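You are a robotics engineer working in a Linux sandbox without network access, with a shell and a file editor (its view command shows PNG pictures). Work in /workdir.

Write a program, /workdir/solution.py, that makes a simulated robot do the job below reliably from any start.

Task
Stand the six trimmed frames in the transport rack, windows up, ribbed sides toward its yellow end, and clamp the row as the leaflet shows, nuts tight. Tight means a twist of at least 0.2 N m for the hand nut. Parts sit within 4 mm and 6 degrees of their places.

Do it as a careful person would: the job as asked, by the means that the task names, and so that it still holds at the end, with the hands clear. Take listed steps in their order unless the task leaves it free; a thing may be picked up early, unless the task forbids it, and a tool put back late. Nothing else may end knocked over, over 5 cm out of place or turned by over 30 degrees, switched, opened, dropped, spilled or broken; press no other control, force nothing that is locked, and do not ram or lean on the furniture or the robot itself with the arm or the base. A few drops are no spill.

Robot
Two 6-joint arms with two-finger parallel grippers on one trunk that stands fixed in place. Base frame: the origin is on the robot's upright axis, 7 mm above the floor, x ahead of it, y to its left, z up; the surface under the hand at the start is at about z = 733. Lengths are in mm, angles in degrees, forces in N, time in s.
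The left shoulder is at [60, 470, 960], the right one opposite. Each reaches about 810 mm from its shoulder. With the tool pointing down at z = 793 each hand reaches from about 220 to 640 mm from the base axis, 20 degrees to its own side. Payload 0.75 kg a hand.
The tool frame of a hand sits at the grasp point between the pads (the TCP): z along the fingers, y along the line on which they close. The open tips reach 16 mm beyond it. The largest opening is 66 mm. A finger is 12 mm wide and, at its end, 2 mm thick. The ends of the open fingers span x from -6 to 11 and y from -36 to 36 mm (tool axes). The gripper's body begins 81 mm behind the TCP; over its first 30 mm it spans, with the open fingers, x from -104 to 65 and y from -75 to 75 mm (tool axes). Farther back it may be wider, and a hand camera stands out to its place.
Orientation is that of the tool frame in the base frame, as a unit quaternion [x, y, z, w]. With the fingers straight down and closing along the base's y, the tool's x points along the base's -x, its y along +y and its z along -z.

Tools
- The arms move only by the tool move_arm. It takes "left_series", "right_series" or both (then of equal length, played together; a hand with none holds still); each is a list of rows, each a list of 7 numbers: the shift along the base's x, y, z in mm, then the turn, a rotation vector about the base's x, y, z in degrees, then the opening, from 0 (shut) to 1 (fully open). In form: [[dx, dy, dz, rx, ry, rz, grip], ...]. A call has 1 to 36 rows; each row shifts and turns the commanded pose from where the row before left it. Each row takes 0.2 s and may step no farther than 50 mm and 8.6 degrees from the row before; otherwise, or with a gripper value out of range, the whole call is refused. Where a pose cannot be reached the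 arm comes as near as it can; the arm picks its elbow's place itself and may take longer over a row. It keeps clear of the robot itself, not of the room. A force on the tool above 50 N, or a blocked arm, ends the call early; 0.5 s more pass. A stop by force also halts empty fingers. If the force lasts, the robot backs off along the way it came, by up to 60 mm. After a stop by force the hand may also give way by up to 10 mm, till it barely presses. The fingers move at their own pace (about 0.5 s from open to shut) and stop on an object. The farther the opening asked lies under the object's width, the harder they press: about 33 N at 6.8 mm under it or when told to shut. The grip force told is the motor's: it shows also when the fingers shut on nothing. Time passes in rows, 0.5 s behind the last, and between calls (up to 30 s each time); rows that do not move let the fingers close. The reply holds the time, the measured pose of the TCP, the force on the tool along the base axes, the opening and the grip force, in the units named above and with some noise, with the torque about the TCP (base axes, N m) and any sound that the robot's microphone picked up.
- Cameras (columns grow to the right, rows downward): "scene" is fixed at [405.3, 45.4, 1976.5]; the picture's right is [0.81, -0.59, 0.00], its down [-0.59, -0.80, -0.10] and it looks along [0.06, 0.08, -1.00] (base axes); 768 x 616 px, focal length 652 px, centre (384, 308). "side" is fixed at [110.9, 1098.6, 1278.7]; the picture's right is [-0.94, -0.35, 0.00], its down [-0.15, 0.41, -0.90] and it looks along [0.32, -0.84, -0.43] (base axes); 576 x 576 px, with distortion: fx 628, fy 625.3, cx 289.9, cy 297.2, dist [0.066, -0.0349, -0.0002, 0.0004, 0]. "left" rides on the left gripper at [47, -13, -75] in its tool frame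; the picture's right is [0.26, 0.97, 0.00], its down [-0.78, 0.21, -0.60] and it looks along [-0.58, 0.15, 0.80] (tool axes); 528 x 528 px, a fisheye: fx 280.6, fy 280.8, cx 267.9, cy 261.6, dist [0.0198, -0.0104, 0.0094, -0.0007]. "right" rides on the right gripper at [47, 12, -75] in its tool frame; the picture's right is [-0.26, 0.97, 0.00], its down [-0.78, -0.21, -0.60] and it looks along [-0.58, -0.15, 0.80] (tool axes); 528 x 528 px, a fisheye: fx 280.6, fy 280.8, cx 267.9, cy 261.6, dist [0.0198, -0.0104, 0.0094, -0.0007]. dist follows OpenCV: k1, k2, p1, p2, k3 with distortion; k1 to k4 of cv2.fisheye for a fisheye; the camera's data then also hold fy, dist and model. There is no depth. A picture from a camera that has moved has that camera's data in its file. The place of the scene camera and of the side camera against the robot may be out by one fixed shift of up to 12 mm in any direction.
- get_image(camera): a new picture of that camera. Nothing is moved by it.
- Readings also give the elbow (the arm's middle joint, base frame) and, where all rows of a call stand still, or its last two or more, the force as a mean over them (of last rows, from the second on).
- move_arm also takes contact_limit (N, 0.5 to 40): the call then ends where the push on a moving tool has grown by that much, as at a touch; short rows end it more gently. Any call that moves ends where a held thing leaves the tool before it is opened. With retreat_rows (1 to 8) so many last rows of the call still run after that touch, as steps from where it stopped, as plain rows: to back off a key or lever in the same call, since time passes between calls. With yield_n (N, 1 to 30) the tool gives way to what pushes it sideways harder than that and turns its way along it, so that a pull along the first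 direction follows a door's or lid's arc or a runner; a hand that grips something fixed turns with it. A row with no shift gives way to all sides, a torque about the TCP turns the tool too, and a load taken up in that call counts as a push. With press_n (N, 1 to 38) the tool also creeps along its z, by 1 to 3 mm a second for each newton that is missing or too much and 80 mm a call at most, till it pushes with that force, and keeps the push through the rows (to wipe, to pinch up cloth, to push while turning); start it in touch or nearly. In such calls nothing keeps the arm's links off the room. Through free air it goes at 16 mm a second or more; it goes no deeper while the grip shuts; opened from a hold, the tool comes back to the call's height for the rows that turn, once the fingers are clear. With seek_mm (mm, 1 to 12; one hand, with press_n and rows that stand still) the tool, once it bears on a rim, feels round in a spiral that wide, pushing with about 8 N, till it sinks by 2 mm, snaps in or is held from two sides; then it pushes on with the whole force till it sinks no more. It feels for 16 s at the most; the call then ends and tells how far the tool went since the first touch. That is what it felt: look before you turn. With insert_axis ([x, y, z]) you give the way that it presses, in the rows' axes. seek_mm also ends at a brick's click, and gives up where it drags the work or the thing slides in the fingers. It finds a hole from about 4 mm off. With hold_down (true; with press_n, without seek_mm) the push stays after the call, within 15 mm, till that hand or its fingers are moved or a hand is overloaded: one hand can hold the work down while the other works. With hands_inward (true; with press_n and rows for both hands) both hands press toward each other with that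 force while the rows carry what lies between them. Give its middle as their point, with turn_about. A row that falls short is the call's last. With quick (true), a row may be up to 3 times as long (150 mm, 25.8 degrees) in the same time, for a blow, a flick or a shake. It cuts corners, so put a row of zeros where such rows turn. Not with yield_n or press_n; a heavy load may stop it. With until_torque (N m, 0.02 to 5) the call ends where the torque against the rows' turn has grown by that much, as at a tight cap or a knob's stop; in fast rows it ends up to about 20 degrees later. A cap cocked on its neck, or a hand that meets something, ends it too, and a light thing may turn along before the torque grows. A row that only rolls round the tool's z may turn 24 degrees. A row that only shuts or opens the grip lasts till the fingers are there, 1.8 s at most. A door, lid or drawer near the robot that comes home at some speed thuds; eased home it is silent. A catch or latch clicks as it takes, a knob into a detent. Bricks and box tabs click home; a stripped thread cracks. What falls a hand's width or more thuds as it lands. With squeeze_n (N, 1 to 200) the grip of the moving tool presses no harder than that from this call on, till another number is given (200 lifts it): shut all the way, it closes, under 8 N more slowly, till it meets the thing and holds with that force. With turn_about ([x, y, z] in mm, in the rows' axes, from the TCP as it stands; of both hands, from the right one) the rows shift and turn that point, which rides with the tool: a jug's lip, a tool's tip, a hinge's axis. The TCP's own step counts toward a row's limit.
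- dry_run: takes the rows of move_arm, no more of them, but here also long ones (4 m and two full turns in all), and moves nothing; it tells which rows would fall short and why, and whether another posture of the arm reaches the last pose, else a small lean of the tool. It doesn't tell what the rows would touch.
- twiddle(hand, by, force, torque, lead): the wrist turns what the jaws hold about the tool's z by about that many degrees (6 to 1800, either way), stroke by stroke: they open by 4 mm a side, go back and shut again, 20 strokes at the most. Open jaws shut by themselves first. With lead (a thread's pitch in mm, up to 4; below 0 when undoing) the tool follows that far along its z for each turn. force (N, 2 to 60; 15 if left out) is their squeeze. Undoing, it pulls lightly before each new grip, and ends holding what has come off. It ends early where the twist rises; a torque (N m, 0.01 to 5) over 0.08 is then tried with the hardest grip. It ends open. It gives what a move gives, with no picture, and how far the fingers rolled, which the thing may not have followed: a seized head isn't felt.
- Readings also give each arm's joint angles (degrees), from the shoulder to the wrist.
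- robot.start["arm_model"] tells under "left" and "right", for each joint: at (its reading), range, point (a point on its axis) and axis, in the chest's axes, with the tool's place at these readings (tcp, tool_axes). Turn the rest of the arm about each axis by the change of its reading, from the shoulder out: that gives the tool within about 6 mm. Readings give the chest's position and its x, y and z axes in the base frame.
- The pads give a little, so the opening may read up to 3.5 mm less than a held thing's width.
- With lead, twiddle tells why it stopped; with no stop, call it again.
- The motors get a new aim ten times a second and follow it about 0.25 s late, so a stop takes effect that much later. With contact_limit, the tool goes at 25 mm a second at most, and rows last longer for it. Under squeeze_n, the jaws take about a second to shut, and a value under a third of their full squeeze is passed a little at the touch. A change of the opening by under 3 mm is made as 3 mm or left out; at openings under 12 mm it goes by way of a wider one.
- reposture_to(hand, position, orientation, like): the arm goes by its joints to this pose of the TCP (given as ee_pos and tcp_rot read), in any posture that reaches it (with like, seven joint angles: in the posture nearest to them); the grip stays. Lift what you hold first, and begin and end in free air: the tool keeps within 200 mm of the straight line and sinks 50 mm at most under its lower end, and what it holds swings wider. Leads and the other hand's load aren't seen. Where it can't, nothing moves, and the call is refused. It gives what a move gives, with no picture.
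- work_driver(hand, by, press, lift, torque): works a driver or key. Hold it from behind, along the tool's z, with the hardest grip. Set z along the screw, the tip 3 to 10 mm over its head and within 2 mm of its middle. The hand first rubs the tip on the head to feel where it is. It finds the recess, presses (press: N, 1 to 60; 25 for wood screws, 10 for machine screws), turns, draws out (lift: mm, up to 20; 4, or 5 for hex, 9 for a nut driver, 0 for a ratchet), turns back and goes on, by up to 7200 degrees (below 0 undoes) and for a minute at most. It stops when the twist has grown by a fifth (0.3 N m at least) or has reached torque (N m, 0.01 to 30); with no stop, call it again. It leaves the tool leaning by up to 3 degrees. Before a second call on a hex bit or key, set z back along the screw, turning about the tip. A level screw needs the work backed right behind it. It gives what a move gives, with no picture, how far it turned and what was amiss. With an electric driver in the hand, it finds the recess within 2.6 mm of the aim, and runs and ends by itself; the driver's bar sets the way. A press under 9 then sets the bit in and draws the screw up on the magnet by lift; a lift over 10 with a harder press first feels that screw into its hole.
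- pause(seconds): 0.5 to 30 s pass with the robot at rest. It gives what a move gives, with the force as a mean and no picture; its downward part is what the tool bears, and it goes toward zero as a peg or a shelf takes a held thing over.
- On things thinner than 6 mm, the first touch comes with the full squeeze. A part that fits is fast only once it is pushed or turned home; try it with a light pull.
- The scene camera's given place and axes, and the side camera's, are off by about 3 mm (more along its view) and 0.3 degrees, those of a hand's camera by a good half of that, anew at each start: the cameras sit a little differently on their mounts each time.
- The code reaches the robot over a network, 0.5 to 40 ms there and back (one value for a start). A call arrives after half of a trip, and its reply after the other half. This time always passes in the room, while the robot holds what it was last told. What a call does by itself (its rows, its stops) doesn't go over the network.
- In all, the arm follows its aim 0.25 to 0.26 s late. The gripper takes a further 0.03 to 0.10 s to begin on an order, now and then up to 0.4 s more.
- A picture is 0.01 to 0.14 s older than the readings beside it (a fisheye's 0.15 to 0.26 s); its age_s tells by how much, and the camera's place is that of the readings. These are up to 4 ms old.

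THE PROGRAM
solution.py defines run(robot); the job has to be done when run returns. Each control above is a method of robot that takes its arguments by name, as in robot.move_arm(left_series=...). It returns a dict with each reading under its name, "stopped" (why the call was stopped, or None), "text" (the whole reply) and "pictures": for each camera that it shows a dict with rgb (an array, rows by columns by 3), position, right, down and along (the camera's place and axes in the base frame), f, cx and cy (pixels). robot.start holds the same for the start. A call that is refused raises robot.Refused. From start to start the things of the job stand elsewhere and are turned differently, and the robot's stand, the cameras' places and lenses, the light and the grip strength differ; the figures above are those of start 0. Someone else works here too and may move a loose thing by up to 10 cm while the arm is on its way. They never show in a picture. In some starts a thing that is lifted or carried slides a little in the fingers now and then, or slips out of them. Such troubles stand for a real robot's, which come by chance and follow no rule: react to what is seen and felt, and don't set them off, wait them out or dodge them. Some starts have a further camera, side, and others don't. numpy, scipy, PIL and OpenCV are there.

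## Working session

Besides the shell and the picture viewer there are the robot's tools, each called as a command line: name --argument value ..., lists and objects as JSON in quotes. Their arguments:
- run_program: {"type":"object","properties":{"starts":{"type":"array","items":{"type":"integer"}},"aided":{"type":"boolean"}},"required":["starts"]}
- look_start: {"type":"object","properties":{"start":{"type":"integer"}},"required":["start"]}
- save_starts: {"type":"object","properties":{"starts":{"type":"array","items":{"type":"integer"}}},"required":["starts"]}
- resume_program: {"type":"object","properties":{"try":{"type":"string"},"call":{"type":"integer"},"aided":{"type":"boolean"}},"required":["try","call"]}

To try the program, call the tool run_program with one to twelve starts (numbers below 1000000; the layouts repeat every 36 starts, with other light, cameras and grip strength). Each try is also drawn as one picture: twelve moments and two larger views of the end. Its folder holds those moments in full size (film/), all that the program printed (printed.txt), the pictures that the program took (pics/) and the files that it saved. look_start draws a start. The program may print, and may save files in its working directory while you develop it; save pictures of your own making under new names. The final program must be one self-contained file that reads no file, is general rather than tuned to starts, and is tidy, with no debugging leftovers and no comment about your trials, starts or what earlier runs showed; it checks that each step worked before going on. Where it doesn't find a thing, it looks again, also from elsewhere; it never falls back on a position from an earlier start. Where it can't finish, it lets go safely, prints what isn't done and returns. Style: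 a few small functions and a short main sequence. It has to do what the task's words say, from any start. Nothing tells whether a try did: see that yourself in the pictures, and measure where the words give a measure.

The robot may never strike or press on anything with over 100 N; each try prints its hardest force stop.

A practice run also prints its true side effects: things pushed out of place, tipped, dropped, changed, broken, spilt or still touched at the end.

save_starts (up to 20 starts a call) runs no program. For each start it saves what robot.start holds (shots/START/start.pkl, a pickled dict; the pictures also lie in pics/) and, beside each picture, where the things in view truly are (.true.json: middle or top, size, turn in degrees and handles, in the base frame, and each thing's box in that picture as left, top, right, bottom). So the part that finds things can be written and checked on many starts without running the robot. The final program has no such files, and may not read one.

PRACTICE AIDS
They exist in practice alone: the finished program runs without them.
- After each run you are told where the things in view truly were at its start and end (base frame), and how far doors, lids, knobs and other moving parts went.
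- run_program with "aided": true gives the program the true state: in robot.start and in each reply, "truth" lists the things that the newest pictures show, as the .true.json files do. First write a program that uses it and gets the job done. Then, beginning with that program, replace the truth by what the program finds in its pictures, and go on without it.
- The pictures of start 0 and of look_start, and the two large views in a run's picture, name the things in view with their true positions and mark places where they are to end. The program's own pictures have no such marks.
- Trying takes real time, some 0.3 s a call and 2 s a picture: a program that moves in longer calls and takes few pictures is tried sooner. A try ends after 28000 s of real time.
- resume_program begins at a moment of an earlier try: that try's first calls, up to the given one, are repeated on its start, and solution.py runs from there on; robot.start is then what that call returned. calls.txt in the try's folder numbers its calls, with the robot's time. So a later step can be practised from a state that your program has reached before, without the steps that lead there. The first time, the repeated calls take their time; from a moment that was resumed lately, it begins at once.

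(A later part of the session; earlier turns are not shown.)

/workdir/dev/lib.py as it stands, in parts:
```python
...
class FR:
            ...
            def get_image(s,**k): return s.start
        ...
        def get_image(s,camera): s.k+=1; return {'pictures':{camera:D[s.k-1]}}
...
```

```bash
cd /workdir && cat src/8_skills.py
```

```text
# ---------------------------------------------------------------- taking and putting

IN_HAND, IN_RACK = [1, 1, 1, 1.5, 2.5, 1.5], [1, 1, 1, .5, .5, .5]


def go(arm, tool):
    if not arm.other.held:
        travel(arm.other, AWAY)
    travel(arm, arm.ik(tool))


def open_around(arm, thing, tool):
    """Open so that the fingers have most room there, on their inner and their outer sides."""
    space = Space(arm, thing)
    arm.grip(arm.width + max(range(SPARE, 21, 2), key=lambda spare: min(
        spare / 2, 1 + space.distances(apply(tool, np.vstack(fingers(arm.width + spare))) + 8 * Z).min())))


def let_go(arm, M, carrier, sigma):
    thing, arm.held = arm.held, None
    thing.put(M, carrier, sigma)
    open_around(arm, thing, arm.tool)
    glide(arm, arm.tool @ BACK_OFF)
    arm.learn()


def approach(thing, hold):
    open_around(hold.arm, thing, thing.pose @ hold.grasp)
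    go(hold.arm, thing.pose @ hold.grasp @ BACK_OFF)
    return glance(hold.arm, thing)


def seize(thing, hold):
    arm, arm.width = hold.arm, hold.width
    if not approach(thing, hold):
        confirm(thing)
        approach(thing, hold)
    settle(arm, thing.pose @ hold.grasp @ pose(-30 * Z), 1.5)
    settle(arm, thing.pose @ hold.grasp, 1.2)
    arm.grip(0)
    if not arm.gripping:
        raise Trouble(f"the fingers missed a {thing.kind}")
    arm.held = thing


def take(thing, hold):
    """Grip a thing and lift it, or take it over from the other hand."""
    arm = hold.arm
    seize(thing, hold)
    if arm.other.held:
        let_go(arm.other, thing.pose, arm, IN_HAND)
    else:
        thing.put(thing.pose, arm, IN_HAND)
        glide(arm, raised(arm.tool, 45), 8)
        arm.learn()
    check_load(arm)


def expect_fallen(arm):
    """Expect a thing that has left the fingers on whatever lies beneath."""
    thing, space = arm.held, Space(arm)
    falling = raised(thing.pose, -np.arange(0, 900, 3)[:, None])
    M = next((M for M in falling if space.distances(apply(M, thing.shape.points)).min() < 0), thing.pose)
    thing.put(M, arm.world, leeway(M))


def hold_of(arm):
    return Hold(0, arm, arm.grasp, arm.width, slack=3)


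def lowest_points(arm, M):
    """The corners that the held thing stands on at M, in the tool's frame."""
    corners = arm.held.shape.corners
    return apply(inv(arm.grasp), corners[np.argsort(apply(M, corners)[:, 2])[:4]])


def is_near(thing, M):
    return norm(apply(thing.pose - M, thing.shape.corners), axis=1).max() < 14


def carry(arm, M):
    """Bring the held thing to a pose, making up for how it shifts in the fingers; returns whether it got there."""
    for _ in range(3):
        if Space(arm, other=AWAY).admits(arm.ik(M @ arm.grasp)):
            go(arm, M @ arm.grasp)
            check_load(arm)
            if is_near(arm.held, M):
                return True
    return False


def set_down(arm, M):
    """Put the held thing on the table at M; returns whether the arm could bring it there."""
    local = inv(arm.world.table) @ M
    if not carry(arm, raised(M, 30)):
        return False
    M = arm.world.table @ local
    settle(arm, raised(M, 7) @ arm.grasp, 1.5, lowest_points(arm, M))
    glide(arm, raised(M, -3) @ arm.grasp, 4)
    let_go(arm, M, arm.world, 1.5 * ON_TABLE)
    return True


def put_aside(arm):
    swaps = exchanges(arm.held, [hold_of(arm)], any_holds(arm.held), ways=[False])
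    if not swaps or not set_down(arm, swaps[0].pose):
        raise Trouble(f"there is no place to put a {arm.held.kind} down")


def takes_of(thing):
    return holds_at(thing, thing.pose, raised(thing.pose, 45))


def examine(thing):
    """Take a close look at a loose thing."""
    world, shots = thing.world, pictures_of(thing)
    world.things.remove(thing)
    *_, M = max((try_out(shots, thing.kind, M) for M in lookalikes(thing)), key=first)
    world.things.append(thing)
    thing.put(M, world, leeway(M))
    if spot(shots, thing, DOUBTS) < .5:
        confirm(thing)


def rake(frame):
    """Draw a frame that lies out of reach nearer, with the shut fingertips in its window."""
    arm = min(frame.world.arms, key=lambda arm: norm(arm.shoulder - place_of(frame.pose)))
    tips = apply(frame.pose, RNG.uniform((-60, 20, 0), (60, 50, 0), (8000, 3))) - 3 * Z
    hands = pose(spin=RNG.normal(size=tips.shape) * (40, 40, 0)) @ turn(Z, RNG.uniform(0, 360, len(tips)))
    hands, way = hands @ pose(16 * Z, 180 * Y), unit((arm.shoulder - tips) * (1, 1, 0))
    pulls = np.stack([pose(tips) @ hands, pose(tips + 100 * way, 20 * np.cross(way, Z)) @ hands], 1)
    arm.grip(0)
    pulls, space = pulls[in_reach(arm.ik(pulls)).all(1)][:200], Space(arm)
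    for start, end in sorted(pulls, key=lambda pull: -space.clearance(arm.ik(pull[0])))[:1]:
        go(arm, raised(start, 40))
        for tool in raised(start, -8), raised(end, -8), raised(end, 40):
            glide(arm, tool, 8)


def clear_behind_rack(world):
    """Fetch small parts from behind the rack before the frames bar the way to them."""
    for thing in world.all("nut"):
        if not thing.seat and in_shadow(world, thing.pose, 90) and takes_of(thing):
            examine(thing)
            for hold in sorted(takes_of(thing).values(), key=first)[:1]:
                take(thing, hold)
                put_aside(hold.arm)


# ---------------------------------------------------------------- filling the rack

Seat = collections.namedtuple("Seat", "kind local depth play slants", defaults=[pose()[None]])
UPRIGHT, BAR_Z, PITCH, FIRST_TURN, TIGHT = turn(Z, 90) @ turn(X, 90), 171, 1.25, 45, .3
SEATS = [*[Seat("frame", pose((x, 0, 88)) @ UPRIGHT, 12, 2.2) for x in range(-105, 106, 42)],
         *[Seat("pad", pose((s * 138.3, 0, 58)), 10, 1.5, pose(-42 * Z, s * np.outer([8, 5], Y)) @ pose(44 * Z))
           for s in (-1, 1)],
         *[Seat("tube", pose((x, 0, 91)), 177, .8) for x in (-STUD_X, STUD_X)],
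         Seat("bar", pose(BAR_Z * Z), 21, 1, turn(X, sorted(range(-21, 22, 3), key=abs))),
         *[Seat("nut", pose((x, 0, STUD_TOP + 5)), 3, .8) for x in (-STUD_X, STUD_X)]]
RING = turn(Z, [0, 180, 60, 240, 120, 300])[:, :3, 0]
NUDGES = np.vstack([0 * RING[:2], RING, 0 * RING[:2], 2 * RING])


def righting(M, slant):
    """A pad goes in leaning, to keep the hand off the frames: this swing of the loosened fingers stands it up at M."""
    return M @ pose(100 * Z, 1.4 * spin_of(slant)) @ pose(-100 * Z) @ inv(M)


def leaves_of(thing, seat, only=None):
    """The holds in which the thing can go into its seat; it goes in at more of a slant only if the arms need that."""
    leaves = {}
    for slant, penalty in zip(seat.slants, gap(seat.slants[0], seat.slants)[1] / 3):
        if all(hold.cost > penalty + 2 for hold in leaves.values()):
            M = thing.world.rack.pose @ seat.local @ slant
            last = {"nut": M @ turn(Z, -FIRST_TURN), "pad": righting(M @ inv(slant), slant) @ M}.get(seat.kind, M)
            for key, hold in holds_at(thing, M, raised(M, seat.depth + 10), last, only=only).items():
                hold = hold._replace(cost=hold.cost + penalty, slant=slant)
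                leaves[key] = min(leaves.get(key, hold), hold, key=first)
    return leaves


def choose(world, seat):
    """A loose thing for the seat, the hold to pick it up in, and the holds in which it can go in."""
    rack = world.rack.pose
    loose = [thing for thing in world.all(seat.kind) if not thing.seat]
    loose.sort(key=lambda thing: ((inv(rack) @ thing.pose)[0, 3] > 0, gap(thing.pose, rack @ seat.local)[0]))
    for thing in loose:
        examine(thing)
        takes, leaves = takes_of(thing), leaves_of(thing, seat)
        if takes and leaves:
            easiest = min(takes.values(), key=first)
            plans = [(hold.cost + leaves[key].cost, hold) for key, hold in takes.items() if key in leaves]
            plans.append((99, easiest))
            if min(plans, key=first)[0] > easiest.cost + min(leaves.values(), key=first).cost + 3:
                plans += exchanges(thing, takes.values(), leaves.values())
            return thing, min(plans, key=first)[1], leaves.values()
        if leaves and thing.kind == "frame" and abs(thing.pose[2, 2]) > .9:
            rake(thing)
            break
    raise Trouble(f"no {seat.kind} can be taken to its place as it lies")


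def fetch(world, seat):
    """Get a thing into a hand that can seat it; returns the hold in which it goes in."""
    thing, hold, leaves = choose(world, seat)
    take(thing, hold)
    for attempt in range(6):
        hold = hold_of(thing.carrier)
        plans = list(leaves_of(thing, seat, only=hold).values())
        if not plans or plans[0].cost > min(leaves, key=first).cost + 3 + 2 * attempt:
            plans += next_exchanges(thing, hold, leaves)
        if not plans:
            break
        plan = min(plans, key=first)
        if isinstance(plan, Hold):
            return plan
        if (carry if plan.in_air else set_down)(hold.arm, plan.pose):
            take(thing, plan.new)
    raise Trouble(f"no hand gets a hold that lets a {seat.kind} go in")


def lower(arm, M, goal):
    """Bring the held thing down to this height over M, if it follows; returns its height."""
    glide(arm, raised(M, goal) @ arm.grasp, 4)
    return (arm.held.pose - M)[2, 3]


def rub(arm, M):
    """Work the held thing to and fro across M."""
    ways = np.array([X, -X, 0 * X, Y, -Y, 0 * X]) @ arm.world.rack.pose[:3, :3].T
    size = 2.2 + norm(lowest_points(arm, M).mean(0)) / 35
    follow({arm: arm.ik(pose(size * ways) @ M @ arm.grasp)}, 7)


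def poke(arm, M, depth):
    """Feel the held thing down onto M; returns how far above M it stays."""
    if not settle(arm, raised(M, depth + 4) @ arm.grasp, .5, lowest_points(arm, M)):
        return depth + 4
    for goal in [goal for goal in (depth - 8, depth - 16, *range(depth - 24, 0, -25)) if goal > 0] + [-5]:
        if goal < depth - 30:
            travel(arm.other, AWAY)
        height = lower(arm, M, goal)
        if height > max(goal + 4.5, .5 if arm.held.kind == "nut" else 3):
            rub(arm, raised(M, height - 2.5))
            height = lower(arm, M, goal)
        if height > goal + 4.5:
            break
    return height


def thread_takes(arm):
    """Give the nut a first turn and a light pull: on its thread it holds the hand down or the rack comes along."""
    world = arm.world
    glide(arm, raised(arm.held.pose, -5) @ pose(spin=-FIRST_TURN * arm.held.pose[2, :3]) @ arm.grasp, 30)
    glance(arm.other, world.rack)
    M, at_rest = arm.held.pose, fitting_edges([world.last_shot[arm.other]], world.all("bar")).sum()
    rises = any(lower(arm, M, height) > 5 for height in (4, 10))
    if rises and fitting_edges([Shot(world, arm.other)], world.all("bar")).sum() >= .7 * at_rest:
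        return False
    lower(arm, M, 0)
    return True


def hover(arm, local):
    """Hold the thing in this pose over the rack, and take a close look at both."""
    thing, rack = arm.held, arm.world.rack
    for attempt in range(4):
        if not is_near(thing, rack.pose @ local):
            go(arm, rack.pose @ local @ arm.grasp)
        elif attempt:
            return
        confirm(rack, thing, point=apply(arm.tool, lowest_points(arm, rack.pose @ local)).mean(0))


def insert(arm, seat, local):
    """Feel the held thing into this pose in the rack."""
    thing, rack = arm.held, arm.world.rack
    for nudge in pose(seat.play * NUDGES):
        hover(arm, raised(local, seat.depth + 10))
        if poke(arm, rack.pose @ nudge @ local, seat.depth) < 4 and (thing.kind != "nut" or thread_takes(arm)):
            return
        glide(arm, raised(rack.pose @ nudge @ local, seat.depth + 10) @ arm.grasp, 8)
    raise Trouble(f"a {thing.kind} does not go in")


def is_in(thing, seat, above=4, lean=5):
    """Whether the thing is believed to be in the seat, or at most so far above it and leaning."""
    local = inv(thing.world.rack.pose) @ thing.pose @ SYMMETRIES[thing.kind]
    M = local[gap(local, seat.local)[1].argmin()]
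    (x, y, z), spin = place_of(M - seat.local), spin_of(M @ inv(seat.local))
    return np.hypot(x, y) < (10 if thing.kind == "tube" else 4) and z < above and norm(spin * (1, 1, .3)) < lean


def sits(thing, seat):
    confirm(thing.world.rack, thing)
    return is_in(thing, seat)


def put_in(world, seat):
    _, arm, grasp, *_, slant = fetch(world, seat)
    thing, rack, way_round = arm.held, world.rack, grasp @ inv(arm.grasp)
    insert(arm, seat, seat.local @ slant @ way_round)
    if seat.kind == "pad":
        arm.grip(arm.width + SPARE)
        glide(arm, righting(rack.pose @ seat.local, slant) @ arm.tool, 20)
    let_go(arm, rack.pose @ seat.local @ way_round, rack, IN_RACK)
    return thing


def fill(world, seat):
    thing = next((thing for thing in world.all(seat.kind) if is_in(thing, seat)), None) or put_in(world, seat)
    thing.put(thing.pose, world.rack, IN_RACK)
    if not any(sits(thing, seat) for _ in range(3)):
        raise Trouble(f"a {seat.kind} does not sit in its place")
    thing.seat, world.setbacks = seat, 0


# ---------------------------------------------------------------- clamping

def slide_rack(world, way):
    """Slide the rack over the table with a hand on each tube."""
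    rack, tubes = world.rack, sorted(world.all("tube"), key=lambda tube: -tube.pose[1, 3])
    choices = [[hold for hold in holds_at(tube, tube.pose, pose(way) @ tube.pose).values() if hold.arm is arm]
               for arm, tube in zip(world.arms, tubes)]
    if all(choices):
        for tube, holds in zip(tubes, choices):
            seize(tube, min(holds, key=lambda hold: hold.cost + (tube.pose @ hold.grasp)[2, 3] / 80))
        follow({arm: arm.ik(line(arm.tool, pose(way) @ arm.tool, 8)) for arm in world.arms}, 6)
        rack.local = pose(way) @ rack.local
        for arm in world.arms:
            let_go(arm, arm.held.pose, rack, IN_RACK)
        rack.doubt(5, 1.5)
        confirm(rack)


def draw_rack_near(world, seat, tilt):
    """Pull the rack in until a hand so tilted is over the seat with a bent elbow, as far as loose things leave room."""
    tools = raised(world.rack.pose @ seat.local, 30) @ SYMMETRIES[seat.kind] @ turn(Y, 180 - tilt) @ pose(-9 * Z)
    loose, pull = [thing for thing in world.things[1:] if not thing.seat], 0
    while max(arm.ik(pose(-pull * X) @ tools)[:, 2].max() for arm in world.arms) < 46:
        points = apply(pose(-(pull + 5) * X) @ world.rack.pose, world.rack.shape.points)
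        if pull > 100 or min(thing.shape.distance(apply(inv(thing.pose), points)).min() for thing in loose) < 20:
            break
        pull += 5
    if pull > 10:
        slide_rack(world, -pull * X)


def return_rack(world):
    """Push the rack back toward where it stood, as far as the hands reach."""
    for short in (8, 16, 24):
        way = (world.rack_home - place_of(world.rack.pose)) * (1, 1, 0)
        if norm(way) > 35:
            slide_rack(world, way - short * unit(way))


def longest_stroke(arm, nut):
    """Tool poses, around the nut's middle and 8 degrees apart, of the longest clockwise turn that the arm can make."""
    space, best = Space(arm, nut, AWAY), []
    top = place_of(nut.world.rack.pose @ nut.seat.local)
    for grasp in GRASPS["nut"][0]:
        ring, stroke = pose(2 * Z) @ turn(Z, -np.arange(0, 720, 8)) @ grasp, []
        low, high = (arm.ik(pose(top + height * Z) @ ring) for height in (-9, 16))
        usable = in_reach(low) & in_reach(high) & (abs(low - np.roll(low, 1, 0)).max(1) < 25) & (low[:, 2] > 40)
        for tool, q, fine in zip(ring, low, usable) if usable.sum() > 2 * len(best) else ():
            stroke = stroke + [tool] if fine and space.clearance(q, 46) > 1 else []
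            best = max(best, stroke, key=len)
    return np.array(best)


def come_to_nut(arm, nut, tool):
    arm.width = 30
    arm.grip(46)
    go(arm, pose(place_of(nut.pose) + 16 * Z) @ tool)


def turn_nut(arm, nut, stroke, home, opening, friction):
    """One stroke in short steps, which keeps the rack from wandering and ends where the nut is tight.
    Returns the twists, less the arm's friction."""
    nut.world.rack.doubt(1.5, .5)
    if not glance(arm, nut):
        glide(arm, raised(arm.tool, 20))
        confirm(nut.world.rack, nut)
        come_to_nut(arm, nut, stroke[0])
    centre, twists = place_of(nut.pose) + 10 * Z * bool(opening), []
    sinking = np.outer(np.arange(len(stroke)), Z) * PITCH / 45
    homeward = np.linspace(0, np.clip(home - centre, -8, 8) * (.5, .5, 0), len(stroke))
    path = arm.ik(pose(centre + homeward - sinking) @ stroke)
    settle(arm, pose(centre) @ stroke[0], 1.2)
    arm.grip(opening)
    for *step, idle in zip(path[1::2], path[2::2], friction):
        if opening or arm.gripping and sum(twists[-2:]) < 2 * TIGHT:
            with contextlib.suppress(Trouble):
                follow({arm: step}, 40)
            twists.append(arm.torque[2] - idle)
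            nut.local = pose(-sinking[2] * (arm.gripping and twists[-1] < TIGHT)) @ nut.local
    arm.grip(46)
    follow({arm: arm.ik(pose(centre + homeward[2 * len(twists)] + 6 * Z) @ stroke[:2 * len(twists) + 1:3][::-1])}, 100)
    arm.learn()
    return twists


def tighten(nut):
    """Turn a nut down until a fresh stroke meets its twist at once; an idle stroke tells the arm's friction."""
    rack = nut.world.rack
    stroke, arm = max(((longest_stroke(arm, nut), arm) for arm in nut.world.arms), key=lambda way: len(way[0]))
    if len(stroke) < 7:
        raise Trouble("no hand can turn a nut")
    nut.put(rack.pose @ pose((nut.seat.local[0, 3], 0, (inv(rack.pose) @ nut.pose)[2, 3])), rack, [.1, .1, 1, 0, 0, 0])
    come_to_nut(arm, nut, stroke[0])
    home = place_of(nut.pose)
    friction = turn_nut(arm, nut, stroke, home, 46, np.zeros(len(stroke)))
    for _ in range(200 // len(friction) + 3):
        twists = turn_nut(arm, nut, stroke, home, 0, friction)
        if len(twists) <= 4 and sum(twists[-2:]) >= 2 * TIGHT and (inv(rack.pose) @ nut.pose)[2, 3] < BAR_Z + 18.5:
            glide(arm, raised(arm.tool, 20))
            return
    raise Trouble("a nut does not come tight")
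```

```bash
cd /workdir && cat dev/probe.py; cat solution.py | head -50; ls runs | tail -30; sed -n 90,104p runs/032_start413/calls.txt | cut -c1-400; cat dev/ov.sh dev/lg.sh dev/resume.txt dev/looks.txt; df -h /workdir | tail -1
```

```text
def run(robot):
    print(robot.start['text'][:0], {k:robot.start[k] for k in ('left_ee_pos','left_opening','right_ee_pos','right_opening','stopped')})
    robot.pause(seconds=1)
    seen={}
    for c in ('scene','left','right'):
        r=robot.get_image(camera=c)
        for t in r.get('truth',[]):
            if t.get('tilt',0) not in (0,90) : seen[tuple(t['centre'])]=(t['name'],t['centre'],t.get('yaw'),t.get('tilt'))
    print(*seen.values(),sep='\n')
def run(robot):
    def show(r,tag):
        t=[t for t in robot.get_image(camera='left')['truth'] if 'frame' in t['name'] and 100<t['centre'][1]<260]
        print(tag,r['left_ee_pos'],r['left_opening'],r['left_finger_force'],r['left_ft_force'],[(t['centre'],t.get('yaw'),t.get('tilt')) for t in t])
    show(robot.start,'start'); robot.get_image(camera='right')
    for o in (13,16,19,22,28,36):
        show(robot.move_arm(left_series=[[0,0,0,0,0,0,o/66]]*3),o)
028_start32
028_start6
028_start8
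028_start9
029_start14
030_start14
031_start75
031_start76
031_start80
031_start82
031_start85
031_start87
031_start88
031_start92
031_start96
031_start98
032_start408
032_start413
032_start414
032_start415
032_start418
032_start419
032_start421
032_start423
032_start424
032_start426
033_start419
036_start413
037_start413
038_start413
90 160.9 s move_arm
91 162.0 s move_arm
92 163.2 s move_arm
93 164.3 s move_arm
94 165.4 s move_arm
95 166.6 s move_arm
96 167.7 s move_arm
97 169.4 s move_arm
98 171.0 s move_arm
99 172.5 s move_arm
100 175.7 s move_arm
101 178.0 s move_arm
102 181.1 s move_arm
103 182.4 s move_arm
104 184.0 s move_arm
#!/bin/bash
# one line per seat
for r in "$@"; do echo "== $r"; python3 - $r <<'P'
import sys,re
o=''
for l in open('/workdir/runs/%s/log.txt'%sys.argv[1]):
    m=re.match(r'\[(\d+) (\d+)s \S+\] +(\S+) ?(.*)',l)
    if not m: continue
    n,t,k,r=m.groups(); w=r.split()
    if k=='CHECKPOINT' and r!='survey': o+='|%s@%s '%(re.sub(r'\W','',w[0])[:2],n)
    elif k=='TAKE': o+=re.search('left|right',r)[0][0].upper()+' '
    elif k=='poke': o+='%.0f '%float(w[0])
    elif k in('SLIDE','RAKE'): o+='<%s %s> '%(k,r[:5])
    elif k=='rub': o+='~'
    elif k=='thread': o+='r%.0f '%float(w[2])
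    elif k=='stroke': o+='!' if w[1]=='True' else '.'
    elif k=='sits' and w[0]=='False': o+='NOSIT '
    elif k=='TROUBLE': o+='\n  %s TROUBLE %s\n'%(n,r.replace('; the commanded pose is now the measured one','').replace('assemble ',''))
    elif k=='END': o+='END %ss %s'%(t,r)
print(o)
P
done
#!/bin/bash
awk -v a=${2:-0} -v b=${3:-999999} '{n=substr($1,2)+0} n>=a&&n<=b' /workdir/runs/$1/log.txt | sed -E 's/^\[([0-9]+) [^]]*\]/\1/; s/ +/ /g; s/\[ /[/g; s/\. /'" "'/g; s/\.\]/]/g; s/-0( |\])/0\1/g; s/^[0-9]+ v/v/' | cut -c1-${W:-190}
/workdir/runs/028_start14/ck502.pkl
5
/dev/vda        252G   13G   69G  16% /
```

```bash
cd /workdir && cat > solution.py <<'E'
def run(robot):
    def show(r,tag):
        t=[t for t in robot.get_image(camera='left')['truth'] if 'frame' in t['name'] and 100<t['centre'][1]<260]
        print(tag,r['left_ee_pos'],r['left_opening'],r['left_finger_force'],r['left_ft_force'],[(t['centre'],t.get('yaw'),t.get('tilt')) for t in t])
    show(robot.start,'start'); robot.get_image(camera='right')
    for o in (36,36):
        show(robot.move_arm(left_series=[[0,0,0,0,0,0,o/66]]*3),o)
    robot.get_image(camera='right')
E
W=200 dev/lg.sh 031_start98 0 110 | head -30; ls runs/032_start413 | head
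```

```text
2 CHECKPOINT survey
v0055_1 look_around s rack 0.94 moved 4.7 0.0 err [-4.3 -4.7 2.1 0 0 -0.3]
55 FOUND ra4/0 ba2/0 pa2/0 pa2/0 bo3/0 nu3/0 nu3/0 le? tu3/0 tu3/0 fr2/0 fr2/0 fr2/0 fr3/1 fr3/0 fr3/0
55 CHECKPOINT ('frame', -105.0)
61 try 100 0.81
61 try -23 0.23
v0061_2 examine ll frame 0.96 moved 0.6 0.1 err [-0.6 -1.4 0 0 0 0 ]
61 TAKE frame [609 314 815] left at[0 57 -10] z[0.5 0 -0.9] y[-0.1 1 0 ] c0.3 [19 30 87 -20 37 37]
v0066_3 approach l frame 0.99 moved 0.0 0.1 err [-0.5 -1.5 0 0 0 -0.1]
v0072_4 take l frame 0.99 moved 1.7 1.6 err [-0.7 -1.8 -1.5 0.2 0.4 0 ]
72 taken open 14.9 off [-0.3 -1 1.1] [-1.6 -0.1 0.8]
72 INSERT left [32 45 57 -17 52 31]
v0087_5 insert rrl rack 0.88 moved 2.0 0.1 err [-0.2 -4.2 -2.1 0 0 -0.1]
v0087_6 insert rrl frame 0.97 moved 0.0 0.0 err [-2.1 0.3 -0.2 -0.2 0 -0.1]
95 rub
97 poke 11.5 [1.8 3.5]
v0108_7 insert rrl rack 0.84 moved 0.9 0.4 err [-0.3 -3.7 -2.8 0 0 -0.5]
v0108_8 insert rrl frame 0.83 moved 1.3 1.1 err [-1.5 -0.9 0.2 -1.3 0.4 0.4]
calls.txt
film
film.png
pics
printed.txt
solution.py
```

resume_program --try "032_start413" --call 98 --aided true

```text
start 413: the program ran to its end; ended at 174 s after 7 calls; force stops 0; side effects: row frame is still touched; picture: runs/039_start413/film.png
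truly, at the start (base frame, mm): transport rack middle [561.0, 67.0, 843.0], turned -97.0 degrees; trimmed frame middle [498.0, 311.0, 823.0], turned 5.0 degrees; trimmed frame middle [575.0, 373.0, 823.0], turned -179.0 degrees; trimmed frame middle [568.0, 446.0, 823.0], turned -2.0 degrees; trimmed frame middle [566.0, 537.0, 823.0], turned -172.0 degrees; trimmed frame middle [386.0, -390.0, 766.0], turned -108.0 degrees; trimmed frame middle [672.0, -322.0, 766.0], turned -46.0 degrees; foam pad middle [375.0, 180.0, 793.0], turned 1.0 degrees; spacer tube middle [301.0, 459.0, 836.0], turned -79.0 degrees; foam pad middle [398.0, -108.0, 793.0], turned 4.0 degrees; spacer tube middle [312.0, 400.0, 836.0], turned -79.0 degrees; hold-down bar middle [313.0, -12.0, 756.0], turned 88.0 degrees; hand nut middle [322.0, 243.0, 756.0], turned 85.0 degrees; hand nut middle [334.0, 555.0, 756.0], turned -99.0 degrees; peg board middle [306.0, 430.0, 768.0], turned -79.0 degrees
truly, at the end (base frame, mm): transport rack middle [561.0, 67.0, 843.0], turned -97.0 degrees; trimmed frame middle [567.0, 178.0, 837.0], turned -7.0 degrees; trimmed frame middle [575.0, 373.0, 823.0], turned -179.0 degrees; trimmed frame middle [568.0, 446.0, 823.0], turned -2.0 degrees; trimmed frame middle [566.0, 537.0, 823.0], turned -172.0 degrees; trimmed frame middle [386.0, -390.0, 766.0], turned -108.0 degrees; trimmed frame middle [672.0, -322.0, 766.0], turned -46.0 degrees; foam pad middle [375.0, 180.0, 793.0], turned 1.0 degrees; spacer tube middle [301.0, 459.0, 836.0], turned -79.0 degrees; foam pad middle [398.0, -108.0, 793.0], turned 4.0 degrees; spacer tube middle [312.0, 400.0, 836.0], turned -79.0 degrees; hold-down bar middle [313.0, -12.0, 756.0], turned 88.0 degrees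; hand nut middle [322.0, 243.0, 756.0], turned 85.0 degrees; hand nut middle [334.0, 555.0, 756.0], turned -99.0 degrees; leaflet middle [833.0, 70.0, 881.0], turned -86.0 degrees; peg board middle [306.0, 430.0, 768.0], turned -79.0 degrees
start [573.5, 188.2, 896.4] 15.3 33.3 [0.5, -1.4, 7.4] [([566.0, 172.0, 836.0], -7.0, 90)]
36 [573.4, 187.8, 896.1] 36.3 0.1 [1.2, 0.1, 0.6] [([567.0, 178.0, 837.0], -7.0, 86)]
36 [573.4, 187.8, 896.1] 36.3 0.1 [0.8, -1.8, 1.2] [([567.0, 178.0, 837.0], -7.0, 86)]
```

```bash
cd /workdir && ls runs/039_start413/pics | tail; python3 - <<'E'
import cv2,glob,numpy as np
f=sorted(glob.glob('runs/039_start413/pics/*.png'))
print(f)
ims=[cv2.imread(x) for x in f if 'left' in x or 'right' in x][-5:]
ims=[(255*(i/255)**.5).astype(np.uint8) for i in ims]
cv2.imwrite('/tmp/m.png',np.vstack([np.hstack([cv2.resize(i,None,fx=1.4,fy=1.4) for i in (ims[0],ims[1])]),np.hstack([cv2.resize(i,None,fx=1.4,fy=1.4) for i in (ims[3],ims[4])])]))
E
```

```text
121_left.json
121_left.png
122_right.json
122_right.png
124_left.json
124_left.png
126_left.json
126_left.png
127_right.json
127_right.png
['runs/039_start413/pics/121_left.png', 'runs/039_start413/pics/122_right.png', 'runs/039_start413/pics/124_left.png', 'runs/039_start413/pics/126_left.png', 'runs/039_start413/pics/127_right.png']
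```

View /tmp/m.png

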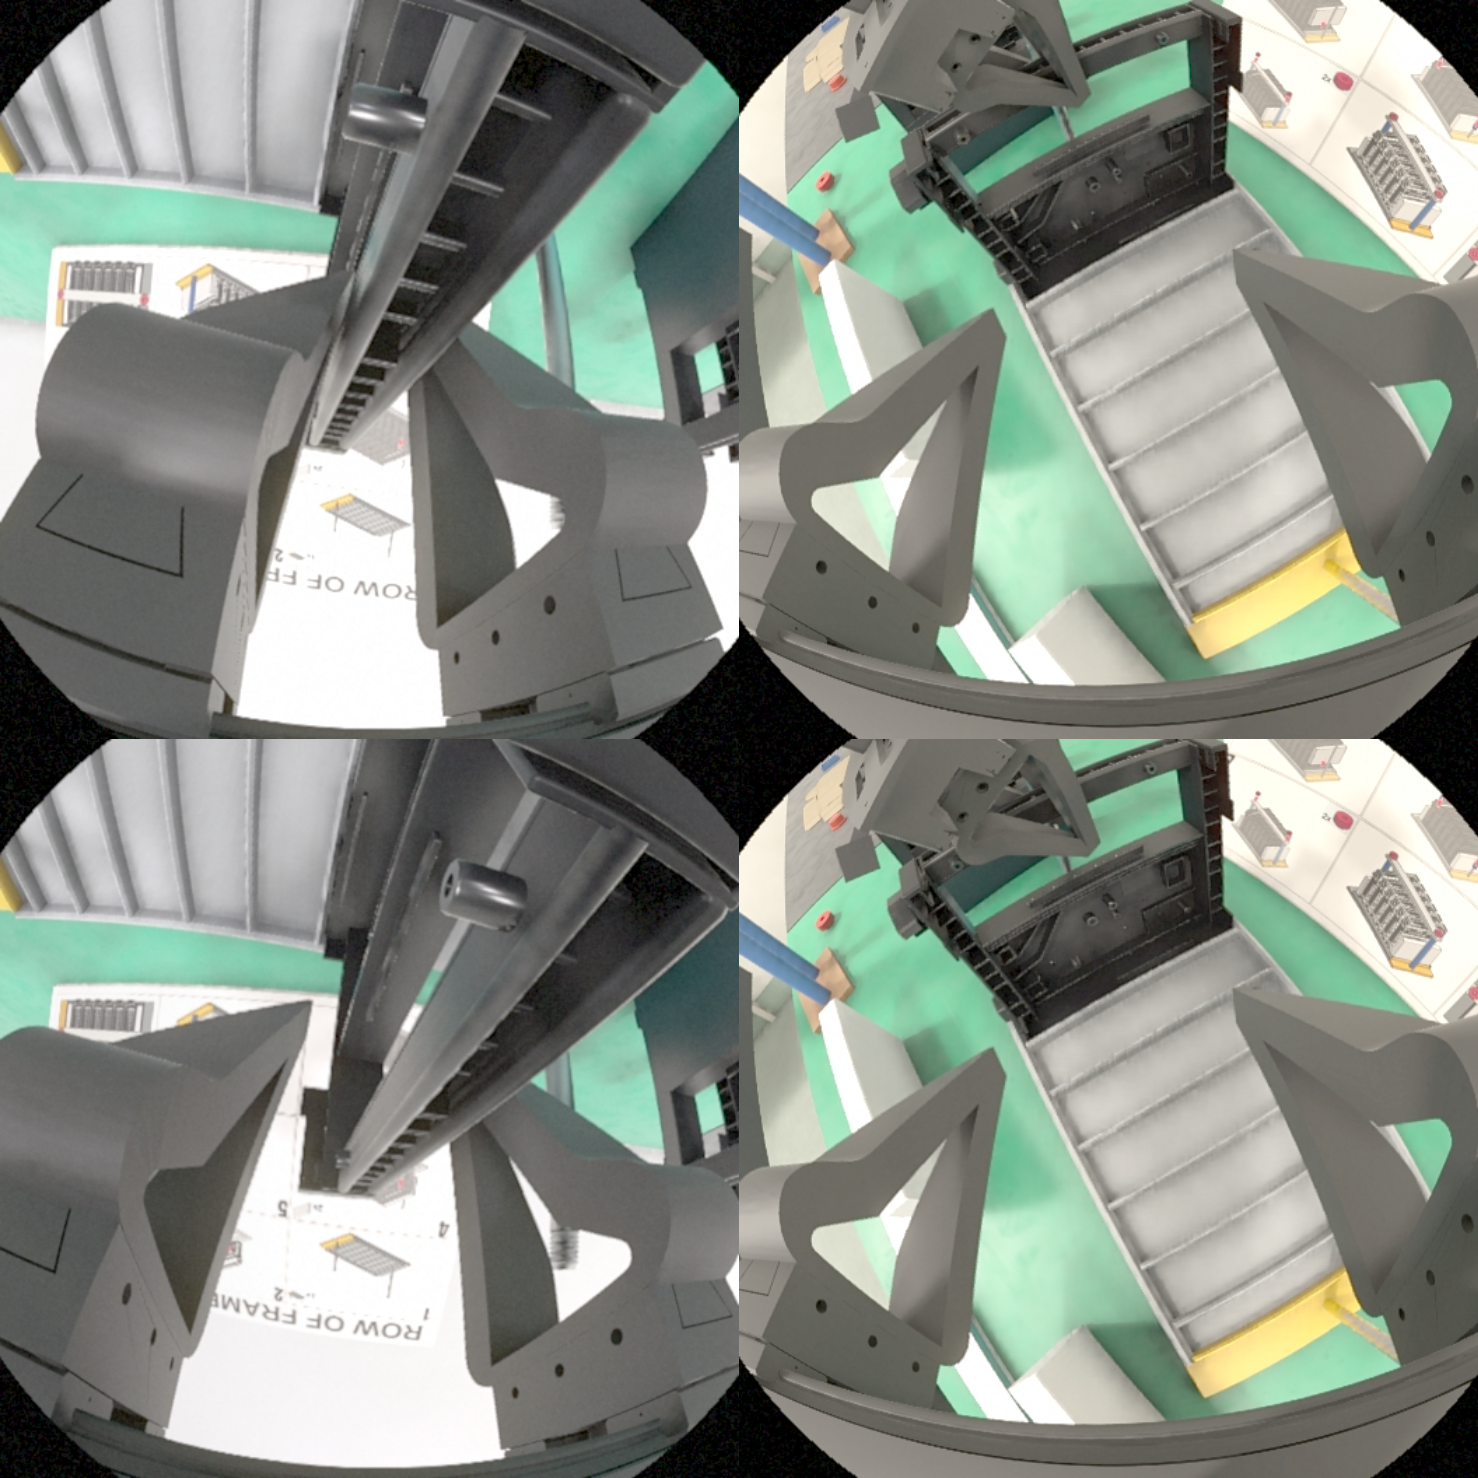

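```bash
cd /workdir && cat > solution.py <<'E'
import numpy as np
def run(robot):
    def st():
        t=[t for t in robot.get_image(camera='left')['truth'] if 'frame' in t['name'] and 100<t['centre'][1]<260]
        return '%d/%d'%(t[0]['centre'][1],t[0].get('tilt',0)) if t else '?'
    def g(*os):
        return robot.move_arm(left_series=[[0,0,0,0,0,0,o/66] for o in os])
    rng=np.random.default_rng(1); at=np.zeros(3)
    g(36,36,36); print('sudden',st())
    g(20,20,20); print('20',st())
    g(23,26,29,32,36,36); print('staged',st())
    for k in range(14):
        out=[]
        for name,seq in (('sudden',(36,36,36)),('staged',(13,16,19,22,28,36,36)),('two',(18,18,36,36))):
            r=g(0,0,0); g(0,0,0); g(*seq); out+=[name,r['left_opening'],st()]
        print(at.round(1),*out)
        new=rng.uniform(-1,1,3)*(4,0,2)+(0,0,3); new[1]=-.12*new[0]
        robot.move_arm(left_series=[[*(new-at+(3,0,4)),0,0,0,36/66],[0,0,0,0,0,0,36/66],[-3,0,-4,0,0,0,36/66],[0,0,0,0,0,0,36/66]]); at=new
E
```

```text
(no output)
```

resume_program --try "032_start413" --call 98 --aided true

```text
start 413: the program ran to its end; ended at 388 s after 188 calls; force stops 0; side effects: none; picture: runs/040_start413/film.png
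truly, at the start (base frame, mm): transport rack middle [561.0, 67.0, 843.0], turned -97.0 degrees; trimmed frame middle [498.0, 311.0, 823.0], turned 5.0 degrees; trimmed frame middle [575.0, 373.0, 823.0], turned -179.0 degrees; trimmed frame middle [568.0, 446.0, 823.0], turned -2.0 degrees; trimmed frame middle [566.0, 537.0, 823.0], turned -172.0 degrees; trimmed frame middle [386.0, -390.0, 766.0], turned -108.0 degrees; trimmed frame middle [672.0, -322.0, 766.0], turned -46.0 degrees; foam pad middle [375.0, 180.0, 793.0], turned 1.0 degrees; spacer tube middle [301.0, 459.0, 836.0], turned -79.0 degrees; foam pad middle [398.0, -108.0, 793.0], turned 4.0 degrees; spacer tube middle [312.0, 400.0, 836.0], turned -79.0 degrees; hold-down bar middle [313.0, -12.0, 756.0], turned 88.0 degrees; hand nut middle [322.0, 243.0, 756.0], turned 85.0 degrees; hand nut middle [334.0, 555.0, 756.0], turned -99.0 degrees; peg board middle [306.0, 430.0, 768.0], turned -79.0 degrees
truly, at the end (base frame, mm): transport rack middle [561.0, 67.0, 843.0], turned -97.0 degrees; trimmed frame middle [566.0, 171.0, 836.0], turned -7.0 degrees; trimmed frame middle [575.0, 373.0, 823.0], turned -179.0 degrees; trimmed frame middle [568.0, 446.0, 823.0], turned -2.0 degrees; trimmed frame middle [566.0, 537.0, 823.0], turned -172.0 degrees; trimmed frame middle [386.0, -390.0, 766.0], turned -108.0 degrees; trimmed frame middle [672.0, -322.0, 766.0], turned -46.0 degrees; foam pad middle [375.0, 180.0, 793.0], turned 1.0 degrees; spacer tube middle [301.0, 459.0, 836.0], turned -79.0 degrees; foam pad middle [398.0, -108.0, 793.0], turned 4.0 degrees; spacer tube middle [312.0, 400.0, 836.0], turned -79.0 degrees; hold-down bar middle [313.0, -12.0, 756.0], turned 88.0 degrees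; hand nut middle [322.0, 243.0, 756.0], turned 85.0 degrees; hand nut middle [334.0, 555.0, 756.0], turned -99.0 degrees; leaflet middle [833.0, 70.0, 881.0], turned -86.0 degrees; peg board middle [306.0, 430.0, 768.0], turned -79.0 degrees
sudden 178/86
20 171/90
staged 171/90
[0. 0. 0.] sudden 15.3 172/90 staged 15.3 178/85 two 15.3 178/86
[ 0.1 -0.   1.6] sudden 14.0 171/90 staged 14.0 171/90 two 14.0 171/90
[ 3.6 -0.4  2.7] sudden 14.4 171/90 staged 14.4 171/90 two 14.4 172/90
[ 2.6 -0.3  3.2] sudden 13.9 172/90 staged 13.8 171/90 two 13.8 172/90
[-3.8  0.5  3.2] sudden 10.9 171/90 staged 10.9 171/90 two 10.9 171/90
[-1.4  0.2  2.2] sudden 11.8 171/90 staged 11.8 171/90 two 11.8 171/90
[-0.4  0.   2.6] sudden 12.7 171/90 staged 12.6 172/90 two 12.7 171/90
[-2.4  0.3  4. ] sudden 12.0 171/90 staged 11.8 172/90 two 12.0 171/90
[-1.8  0.2  4.9] sudden 12.0 171/90 staged 11.8 171/90 two 11.8 171/90
[ 3.7 -0.4  3.2] sudden 14.6 171/90 staged 14.6 171/90 two 14.4 171/90
[-1.8  0.2  4.9] sudden 12.1 171/90 staged 12.0 172/90 two 11.8 173/90
[ 0.1 -0.   3.5] sudden 12.7 172/90 staged 12.5 171/90 two 12.3 172/90
[ 2.2 -0.3  4.7] sudden 14.6 171/90 staged 14.4 171/90 two 14.3 171/90
[-3.7  0.4  2.8] sudden 11.3 171/90 staged 11.3 171/90 two 11.4 171/90
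```

```bash
cd /workdir && cat > solution.py <<'E'
import numpy as np
def run(robot):
    def st():
        t=[t for t in robot.get_image(camera='left')['truth'] if 'frame' in t['name'] and 100<t['centre'][1]<260]
        return '%d/%d'%(t[0]['centre'][1],t[0].get('tilt',0)) if t else '?'
    def g(*os):
        return robot.move_arm(left_series=[[0,0,0,0,0,0,o/66] for o in os])
    for k in range(14):
        r=g(0,0,0); g(36,36,36); a=st(); out=[r['left_opening'],r['left_ee_pos'],a]
        if not a.endswith('90'):
            if k<9:
                g(22,22,22,36,36,36); out+=['flutter',st()]
            else:
                for j in range(5):
                    r=robot.move_arm(left_series=[[0,0,-2,0,0,0,36/66]]); out+=['sink',r['left_ee_pos'][2],st()]
                print(*out); break
        print(*out)
E
```

```text
(no output)
```

resume_program --try "032_start413" --call 98 --aided true

```text
start 413: the program ran to its end; ended at 222 s after 58 calls; force stops 0; side effects: none; picture: runs/041_start413/film.png
truly, at the start (base frame, mm): transport rack middle [561.0, 67.0, 843.0], turned -97.0 degrees; trimmed frame middle [498.0, 311.0, 823.0], turned 5.0 degrees; trimmed frame middle [575.0, 373.0, 823.0], turned -179.0 degrees; trimmed frame middle [568.0, 446.0, 823.0], turned -2.0 degrees; trimmed frame middle [566.0, 537.0, 823.0], turned -172.0 degrees; trimmed frame middle [386.0, -390.0, 766.0], turned -108.0 degrees; trimmed frame middle [672.0, -322.0, 766.0], turned -46.0 degrees; foam pad middle [375.0, 180.0, 793.0], turned 1.0 degrees; spacer tube middle [301.0, 459.0, 836.0], turned -79.0 degrees; foam pad middle [398.0, -108.0, 793.0], turned 4.0 degrees; spacer tube middle [312.0, 400.0, 836.0], turned -79.0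 degrees; hold-down bar middle [313.0, -12.0, 756.0], turned 88.0 degrees; hand nut middle [322.0, 243.0, 756.0], turned 85.0 degrees; hand nut middle [334.0, 555.0, 756.0], turned -99.0 degrees; peg board middle [306.0, 430.0, 768.0], turned -79.0 degrees
truly, at the end (base frame, mm): transport rack middle [561.0, 67.0, 843.0], turned -97.0 degrees; trimmed frame middle [567.0, 171.0, 836.0], turned -7.0 degrees; trimmed frame middle [575.0, 373.0, 823.0], turned -179.0 degrees; trimmed frame middle [568.0, 446.0, 823.0], turned -2.0 degrees; trimmed frame middle [566.0, 537.0, 823.0], turned -172.0 degrees; trimmed frame middle [386.0, -390.0, 766.0], turned -108.0 degrees; trimmed frame middle [672.0, -322.0, 766.0], turned -46.0 degrees; foam pad middle [375.0, 180.0, 793.0], turned 1.0 degrees; spacer tube middle [301.0, 459.0, 836.0], turned -79.0 degrees; foam pad middle [398.0, -108.0, 793.0], turned 4.0 degrees; spacer tube middle [312.0, 400.0, 836.0], turned -79.0 degrees; hold-down bar middle [313.0, -12.0, 756.0], turned 88.0 degrees; hand nut middle [322.0, 243.0, 756.0], turned 85.0 degrees; hand nut middle [334.0, 555.0, 756.0], turned -99.0 degrees; leaflet middle [833.0, 70.0, 881.0], turned -86.0 degrees; peg board middle [306.0, 430.0, 768.0], turned -79.0 degrees
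15.3 [573.8, 188.2, 896.4] 178/86 flutter 172/90
15.3 [573.7, 188.1, 896.1] 178/86 flutter 178/86
15.3 [573.6, 187.3, 896.2] 178/86 flutter 178/86
15.3 [574.0, 187.7, 896.4] 178/86 flutter 178/86
15.3 [573.8, 187.6, 896.3] 178/86 flutter 178/86
15.3 [573.9, 187.4, 896.0] 178/86 flutter 178/86
15.3 [573.9, 187.5, 896.0] 178/86 flutter 178/86
15.3 [573.9, 187.3, 896.3] 178/86 flutter 178/86
15.3 [573.6, 187.0, 896.2] 178/86 flutter 178/86
15.3 [573.7, 187.0, 896.2] 178/86 sink 891.9 172/89 sink 889.1 171/90 sink 886.9 171/90 sink 884.9 171/90 sink 882.6 171/90
```

```bash
cd /workdir && cat dev/sv.py dev/ed.py; ls -d runs/02[5-8]* runs/031* runs/032* | wc -l; ls runs/032_start419 runs/031_start98 | head -40
```

```text
exec(open('/workdir/dev/lib.py').read())
for r in sys.argv[1:]:
    w,shots,truth=pics_survey(r); survey=lambda w:shots; RNG=np.random.default_rng(int(os.environ.get('SEED',0))); t0=time.time()
    try: look_around(w); m=''
    except Trouble as e: m=str(e)
    print(r,errs(w),m,'%.0fs'%(time.time()-t0),flush=True)
    w.robot=None; pickle.dump((w,shots,truth),open('/tmp/sv_%s.pkl'%r,'wb')) if os.environ.get('KEEP') else 0
def rep(f,*pairs):
    f='/workdir/src/'+f; s=open(f).read()
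    for a,b in zip(pairs[::2],pairs[1::2]):
        assert s.count(a)==1,(s.count(a),a); s=s.replace(a,b)
    open(f,'w').write(s)
def between(f,a,b,new):
    f='/workdir/src/'+f; s=open(f).read(); i=s.index(a); j=s.index(b,i+1) if b else len(s); open(f,'w').write(s[:i]+new+s[j:])
52
runs/031_start98:
calls.txt
ck1006.pkl
ck1086.pkl
ck1299.pkl
ck130.pkl
ck1550.pkl
ck2.pkl
ck206.pkl
ck279.pkl
ck373.pkl
ck406.pkl
ck459.pkl
ck526.pkl
ck55.pkl
ck582.pkl
ck668.pkl
ck721.pkl
ck781.pkl
ck895.pkl
ck951.pkl
film
film.png
im0102af3e.png
im03030d30.png
im038561ec.png
im04827f5d.png
im055bd4fb.png
im061525df.png
im0624c37b.png
im0745b3f2.png
im075f3d38.png
im0788fbf5.png
im07fdb747.png
im0a151851.png
im0a6a66fa.png
im0c59b38c.png
im0cf547c2.png
im0d6fb4bc.png
im0d7cd78b.png
```

```bash
cd /workdir && cat dev/lib.py; ls runs/*/truth* 2>/dev/null | head -3; ls -d runs/02[5-8]* runs/031* runs/032* | sed 's/runs.//' | tr '\n' ' '
```

```text
import sys,glob,json,pickle,os
os.environ['OPENBLAS_NUM_THREADS']='1'
src=''.join(open(f).read() for f in sorted(glob.glob('/workdir/src/[1-9]_*.py')))+open('/workdir/src/hook.py').read()
_f='/tmp/fake_src%d.py'%os.getpid(); open(_f,'w').write(src); exec(compile(src,_f,'exec'))
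cv2.setNumThreads(1)
def log(*a): pass
Dev.save=False
def load(f):
    if isinstance(f,int): f=sorted(glob.glob(f'/workdir/runs/*_start{f}/survey.pkl'))[-1]
    w,shots,truth=undump(f)
    for s in shots: s.jitter=w.jitter if hasattr(w,'jitter') else w.jitters[0] if hasattr(w,'jitters') else s.jitter; s.rgb=cv2.GaussianBlur(np.float32(s.rgb),(0,0),.7) if not hasattr(s,"clear") else np.float32(s.rgb); s.clear=s.clear_view()
    Dev.truth=truth
    return w,shots,truth
HAVE=sorted({int(f.split('start')[1].split('/')[0]) for f in glob.glob('/workdir/runs/*/survey.pkl')})
class FR:
    def __init__(s,i): s.start=pickle.load(open(f'/workdir/shots/{i%36}/start.pkl','rb')); s.t=0
_load=load
def load(f):
    w0,shots,truth=_load(f); w=World(FR(0))
    for s in shots:
        s.jitter=w.jitters[0]; s.world=w; s.arm=s.arm and w.arms[w0.arms.index(s.arm)]; s.postures={w.arms[w0.arms.index(a)]:p for a,p in s.postures.items()}
    return w,shots,truth
def fake_world(i):
    w=World(FR(i)); th={}
    for f in glob.glob(f'/workdir/shots/{i}/pics/*.true.json'):
        for t in json.load(open(f))['things']:
            if t['name'] in NAMES and abs(t['centre'][1])<750: th[t['name'],tuple(t['centre'])]=true_pose(t)
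    th=sorted(th.values(),key=lambda p:p[0]!='rack'); R=th[0][1]
    w.state[w.height]=R[2,3]-740
    for k,M in th: Thing(w,k,M,[1,1,0,0,0,1])
    w.area=Delaunay(np.vstack([apply(t.pose,t.shape.corners)[:,:2]+d for t in w.things for d in((-15,0),(0,50),(0,-50))]))
    if not w.all('leaflet'):
        R=R@turn(Z,180*(R[1,0]>0)); Thing(w,'leaflet',R@pose((-25,225,0))@resting('leaflet',60),[1,1,0,0,0,1])
    for a in w.arms: a.read=a.wanted=AWAY; a.command=a.fk(AWAY)
    return w
_fw=fake_world; _try_out=try_out
def fake_world(i):
    w=_fw(i); f=f'/workdir/shots/{i}/leaflet.npy'; t=w.all('leaflet')[0]
    if abs(abs((inv(w.rack.pose)@t.pose)[1,3])-225)>.01: return w
    if not os.path.exists(f):
        class Rb(FR):
            def pause(s,**k): return s.start
            def get_image(s,**k): return s.start
        w.robot=Rb(i); s=Shot(w); w.colours[TABLE]=table_colour(s); w.things.remove(t); _spot([s],w.rack,[(0,0)]); r=max((_try_out([s],'leaflet',pose(RNG.normal(size=3)*(20,25,0)+(50,0,0))@pose(place_of(t.pose))@turn(Z,RNG.normal()*6)@pose(-place_of(t.pose))@t.pose if k>2 else Evidence([s]).search(SHAPES['leaflet'],resting('leaflet',60),[])[1]) for k in range(40)),key=first); print('leaflet',i,r[:2],place_of(inv(w.rack.pose)@r[2])); np.save(f,inv(w.rack.pose)@r[2]); return fake_world(i)
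    t.put(w.rack.pose@np.load(f),w,ON_TABLE); return w
def rec(f):
    if not os.path.exists(f): r,n=f.split(':'); f=sorted(glob.glob(f'/workdir/runs/{r[:3]}_start{r[4:]}/v{n}*.rec'))[0]
    w,shots,thing,doubts,Dev.truth,Dev.rack,who=undump(f); return w,shots,thing,doubts,who
def zoom(shot,thing,size=620,gamma=.55,margin=25,dots=True):
    w=shot.world; P=shot.pixels(apply(thing.pose,thing.shape.points)).clip(0,528); c=(P.min(0)+P.max(0))/2; h=np.ptp(P,axis=0).max()/2+margin; k=size/2/h
    A=np.array([[k,0,size/2-k*c[0]],[0,k,size/2-k*c[1]]]); im=cv2.warpAffine((255*(shot.rgb[:,:,::-1]/255)**gamma).astype(np.uint8),A,(size,size),flags=cv2.INTER_CUBIC)
    for o in outlines_of([shot],w.things) if dots else ():
        for p,ok in zip(o.pixels(w.state),o.fitting()):
            x,y=np.round(A@[*p,1]).astype(int)
            if 1<x<size and 1<y<size: im[y-1:y+2,x-1:x+2]=((0,255,255) if ok else (255,0,255) if thing.kind=='nut' else (0,0,255)) if o.thing is thing else ((255,255,0) if ok else (255,0,128))
    m=cv2.warpAffine(shot.clear,A,(size,size)); im[cv2.morphologyEx(m,cv2.MORPH_GRADIENT,np.ones((2,2)))>0]=(255,128,0)
    return im
def sheet(rows,f='/tmp/m.png'):
    n=max(map(len,rows)); cv2.imwrite(f,np.vstack([np.hstack(r+[0*r[0]]*(n-len(r))) for r in rows]))
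def pics_survey(run):
    """world and shots of the first survey of a run, and the truth"""
    st=int(run.split('start')[1]); w=World(FR(0)); F=[f for f in sorted(glob.glob(f'/workdir/runs/{run}/pics/*.png'),key=lambda f:int(os.path.basename(f).split('_')[0])) if not os.path.basename(f).startswith('000')][:21]
    D=[dict(json.load(open(f[:-3]+'json')),rgb=cv2.imread(f)[:,:,::-1]) for f in F]
    def rd(k):
        o={}
        for a,d in zip(w.arms,D[k:k+2]):
            M=pose(d['position'],spin_of(np.transpose([d['right'],d['down'],d['along']])))@inv(a.mount) if k else a.fk(AWAY)
            o.update({a.name+'_ee_pos':place_of(M),a.name+'_tcp_rot':Rotation.from_matrix(M[:3,:3]).as_quat(),a.name+'_opening':66,a.name+'_ft_torque':[0,0,0]})
        return o
    class Rb:
        k=0
        def pause(s,**k): return rd(s.k and (s.k-1)//2*2+1)
        def get_image(s,camera): s.k+=1; return {'pictures':{camera:D[s.k-1]}}
    w.robot=Rb(); shots=[Shot(w)]+[Shot(w,a) for _ in range(10) for a in w.arms]; th={}
    for f in glob.glob(f'/workdir/shots/{st}/pics/*.true.json'):
        for t in json.load(open(f))['things']:
            if t['name'] in NAMES and abs(t['centre'][1])<750: th[t['name'],tuple(t['centre'])]=t
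    Dev.truth=list(th.values())
    return w,shots,Dev.truth
def errs(w): return ' '.join('%s%s'%(t.kind[:2],'?' if terr(t) is None else '%d/%d'%(norm(terr(t)[:3]),norm(terr(t)[3:])*(t.kind in('frame','rack','bar','pad')))) for t in w.things)
025_start0 025_start2 025_start5 025_start9 026_start0 026_start1 026_start11 026_start2 026_start29 026_start5 026_start7 026_start9 027_start0 027_start1 027_start11 027_start14 027_start15 027_start2 027_start5 027_start6 027_start7 027_start9 028_start14 028_start15 028_start2 028_start21 028_start26 028_start29 028_start32 028_start6 028_start8 028_start9 031_start75 031_start76 031_start80 031_start82 031_start85 031_start87 031_start88 031_start92 031_start96 031_start98 032_start408 032_start413 032_start414 032_start415 032_start418 032_start419 032_start421 032_start423 032_start424 032_start426 
```

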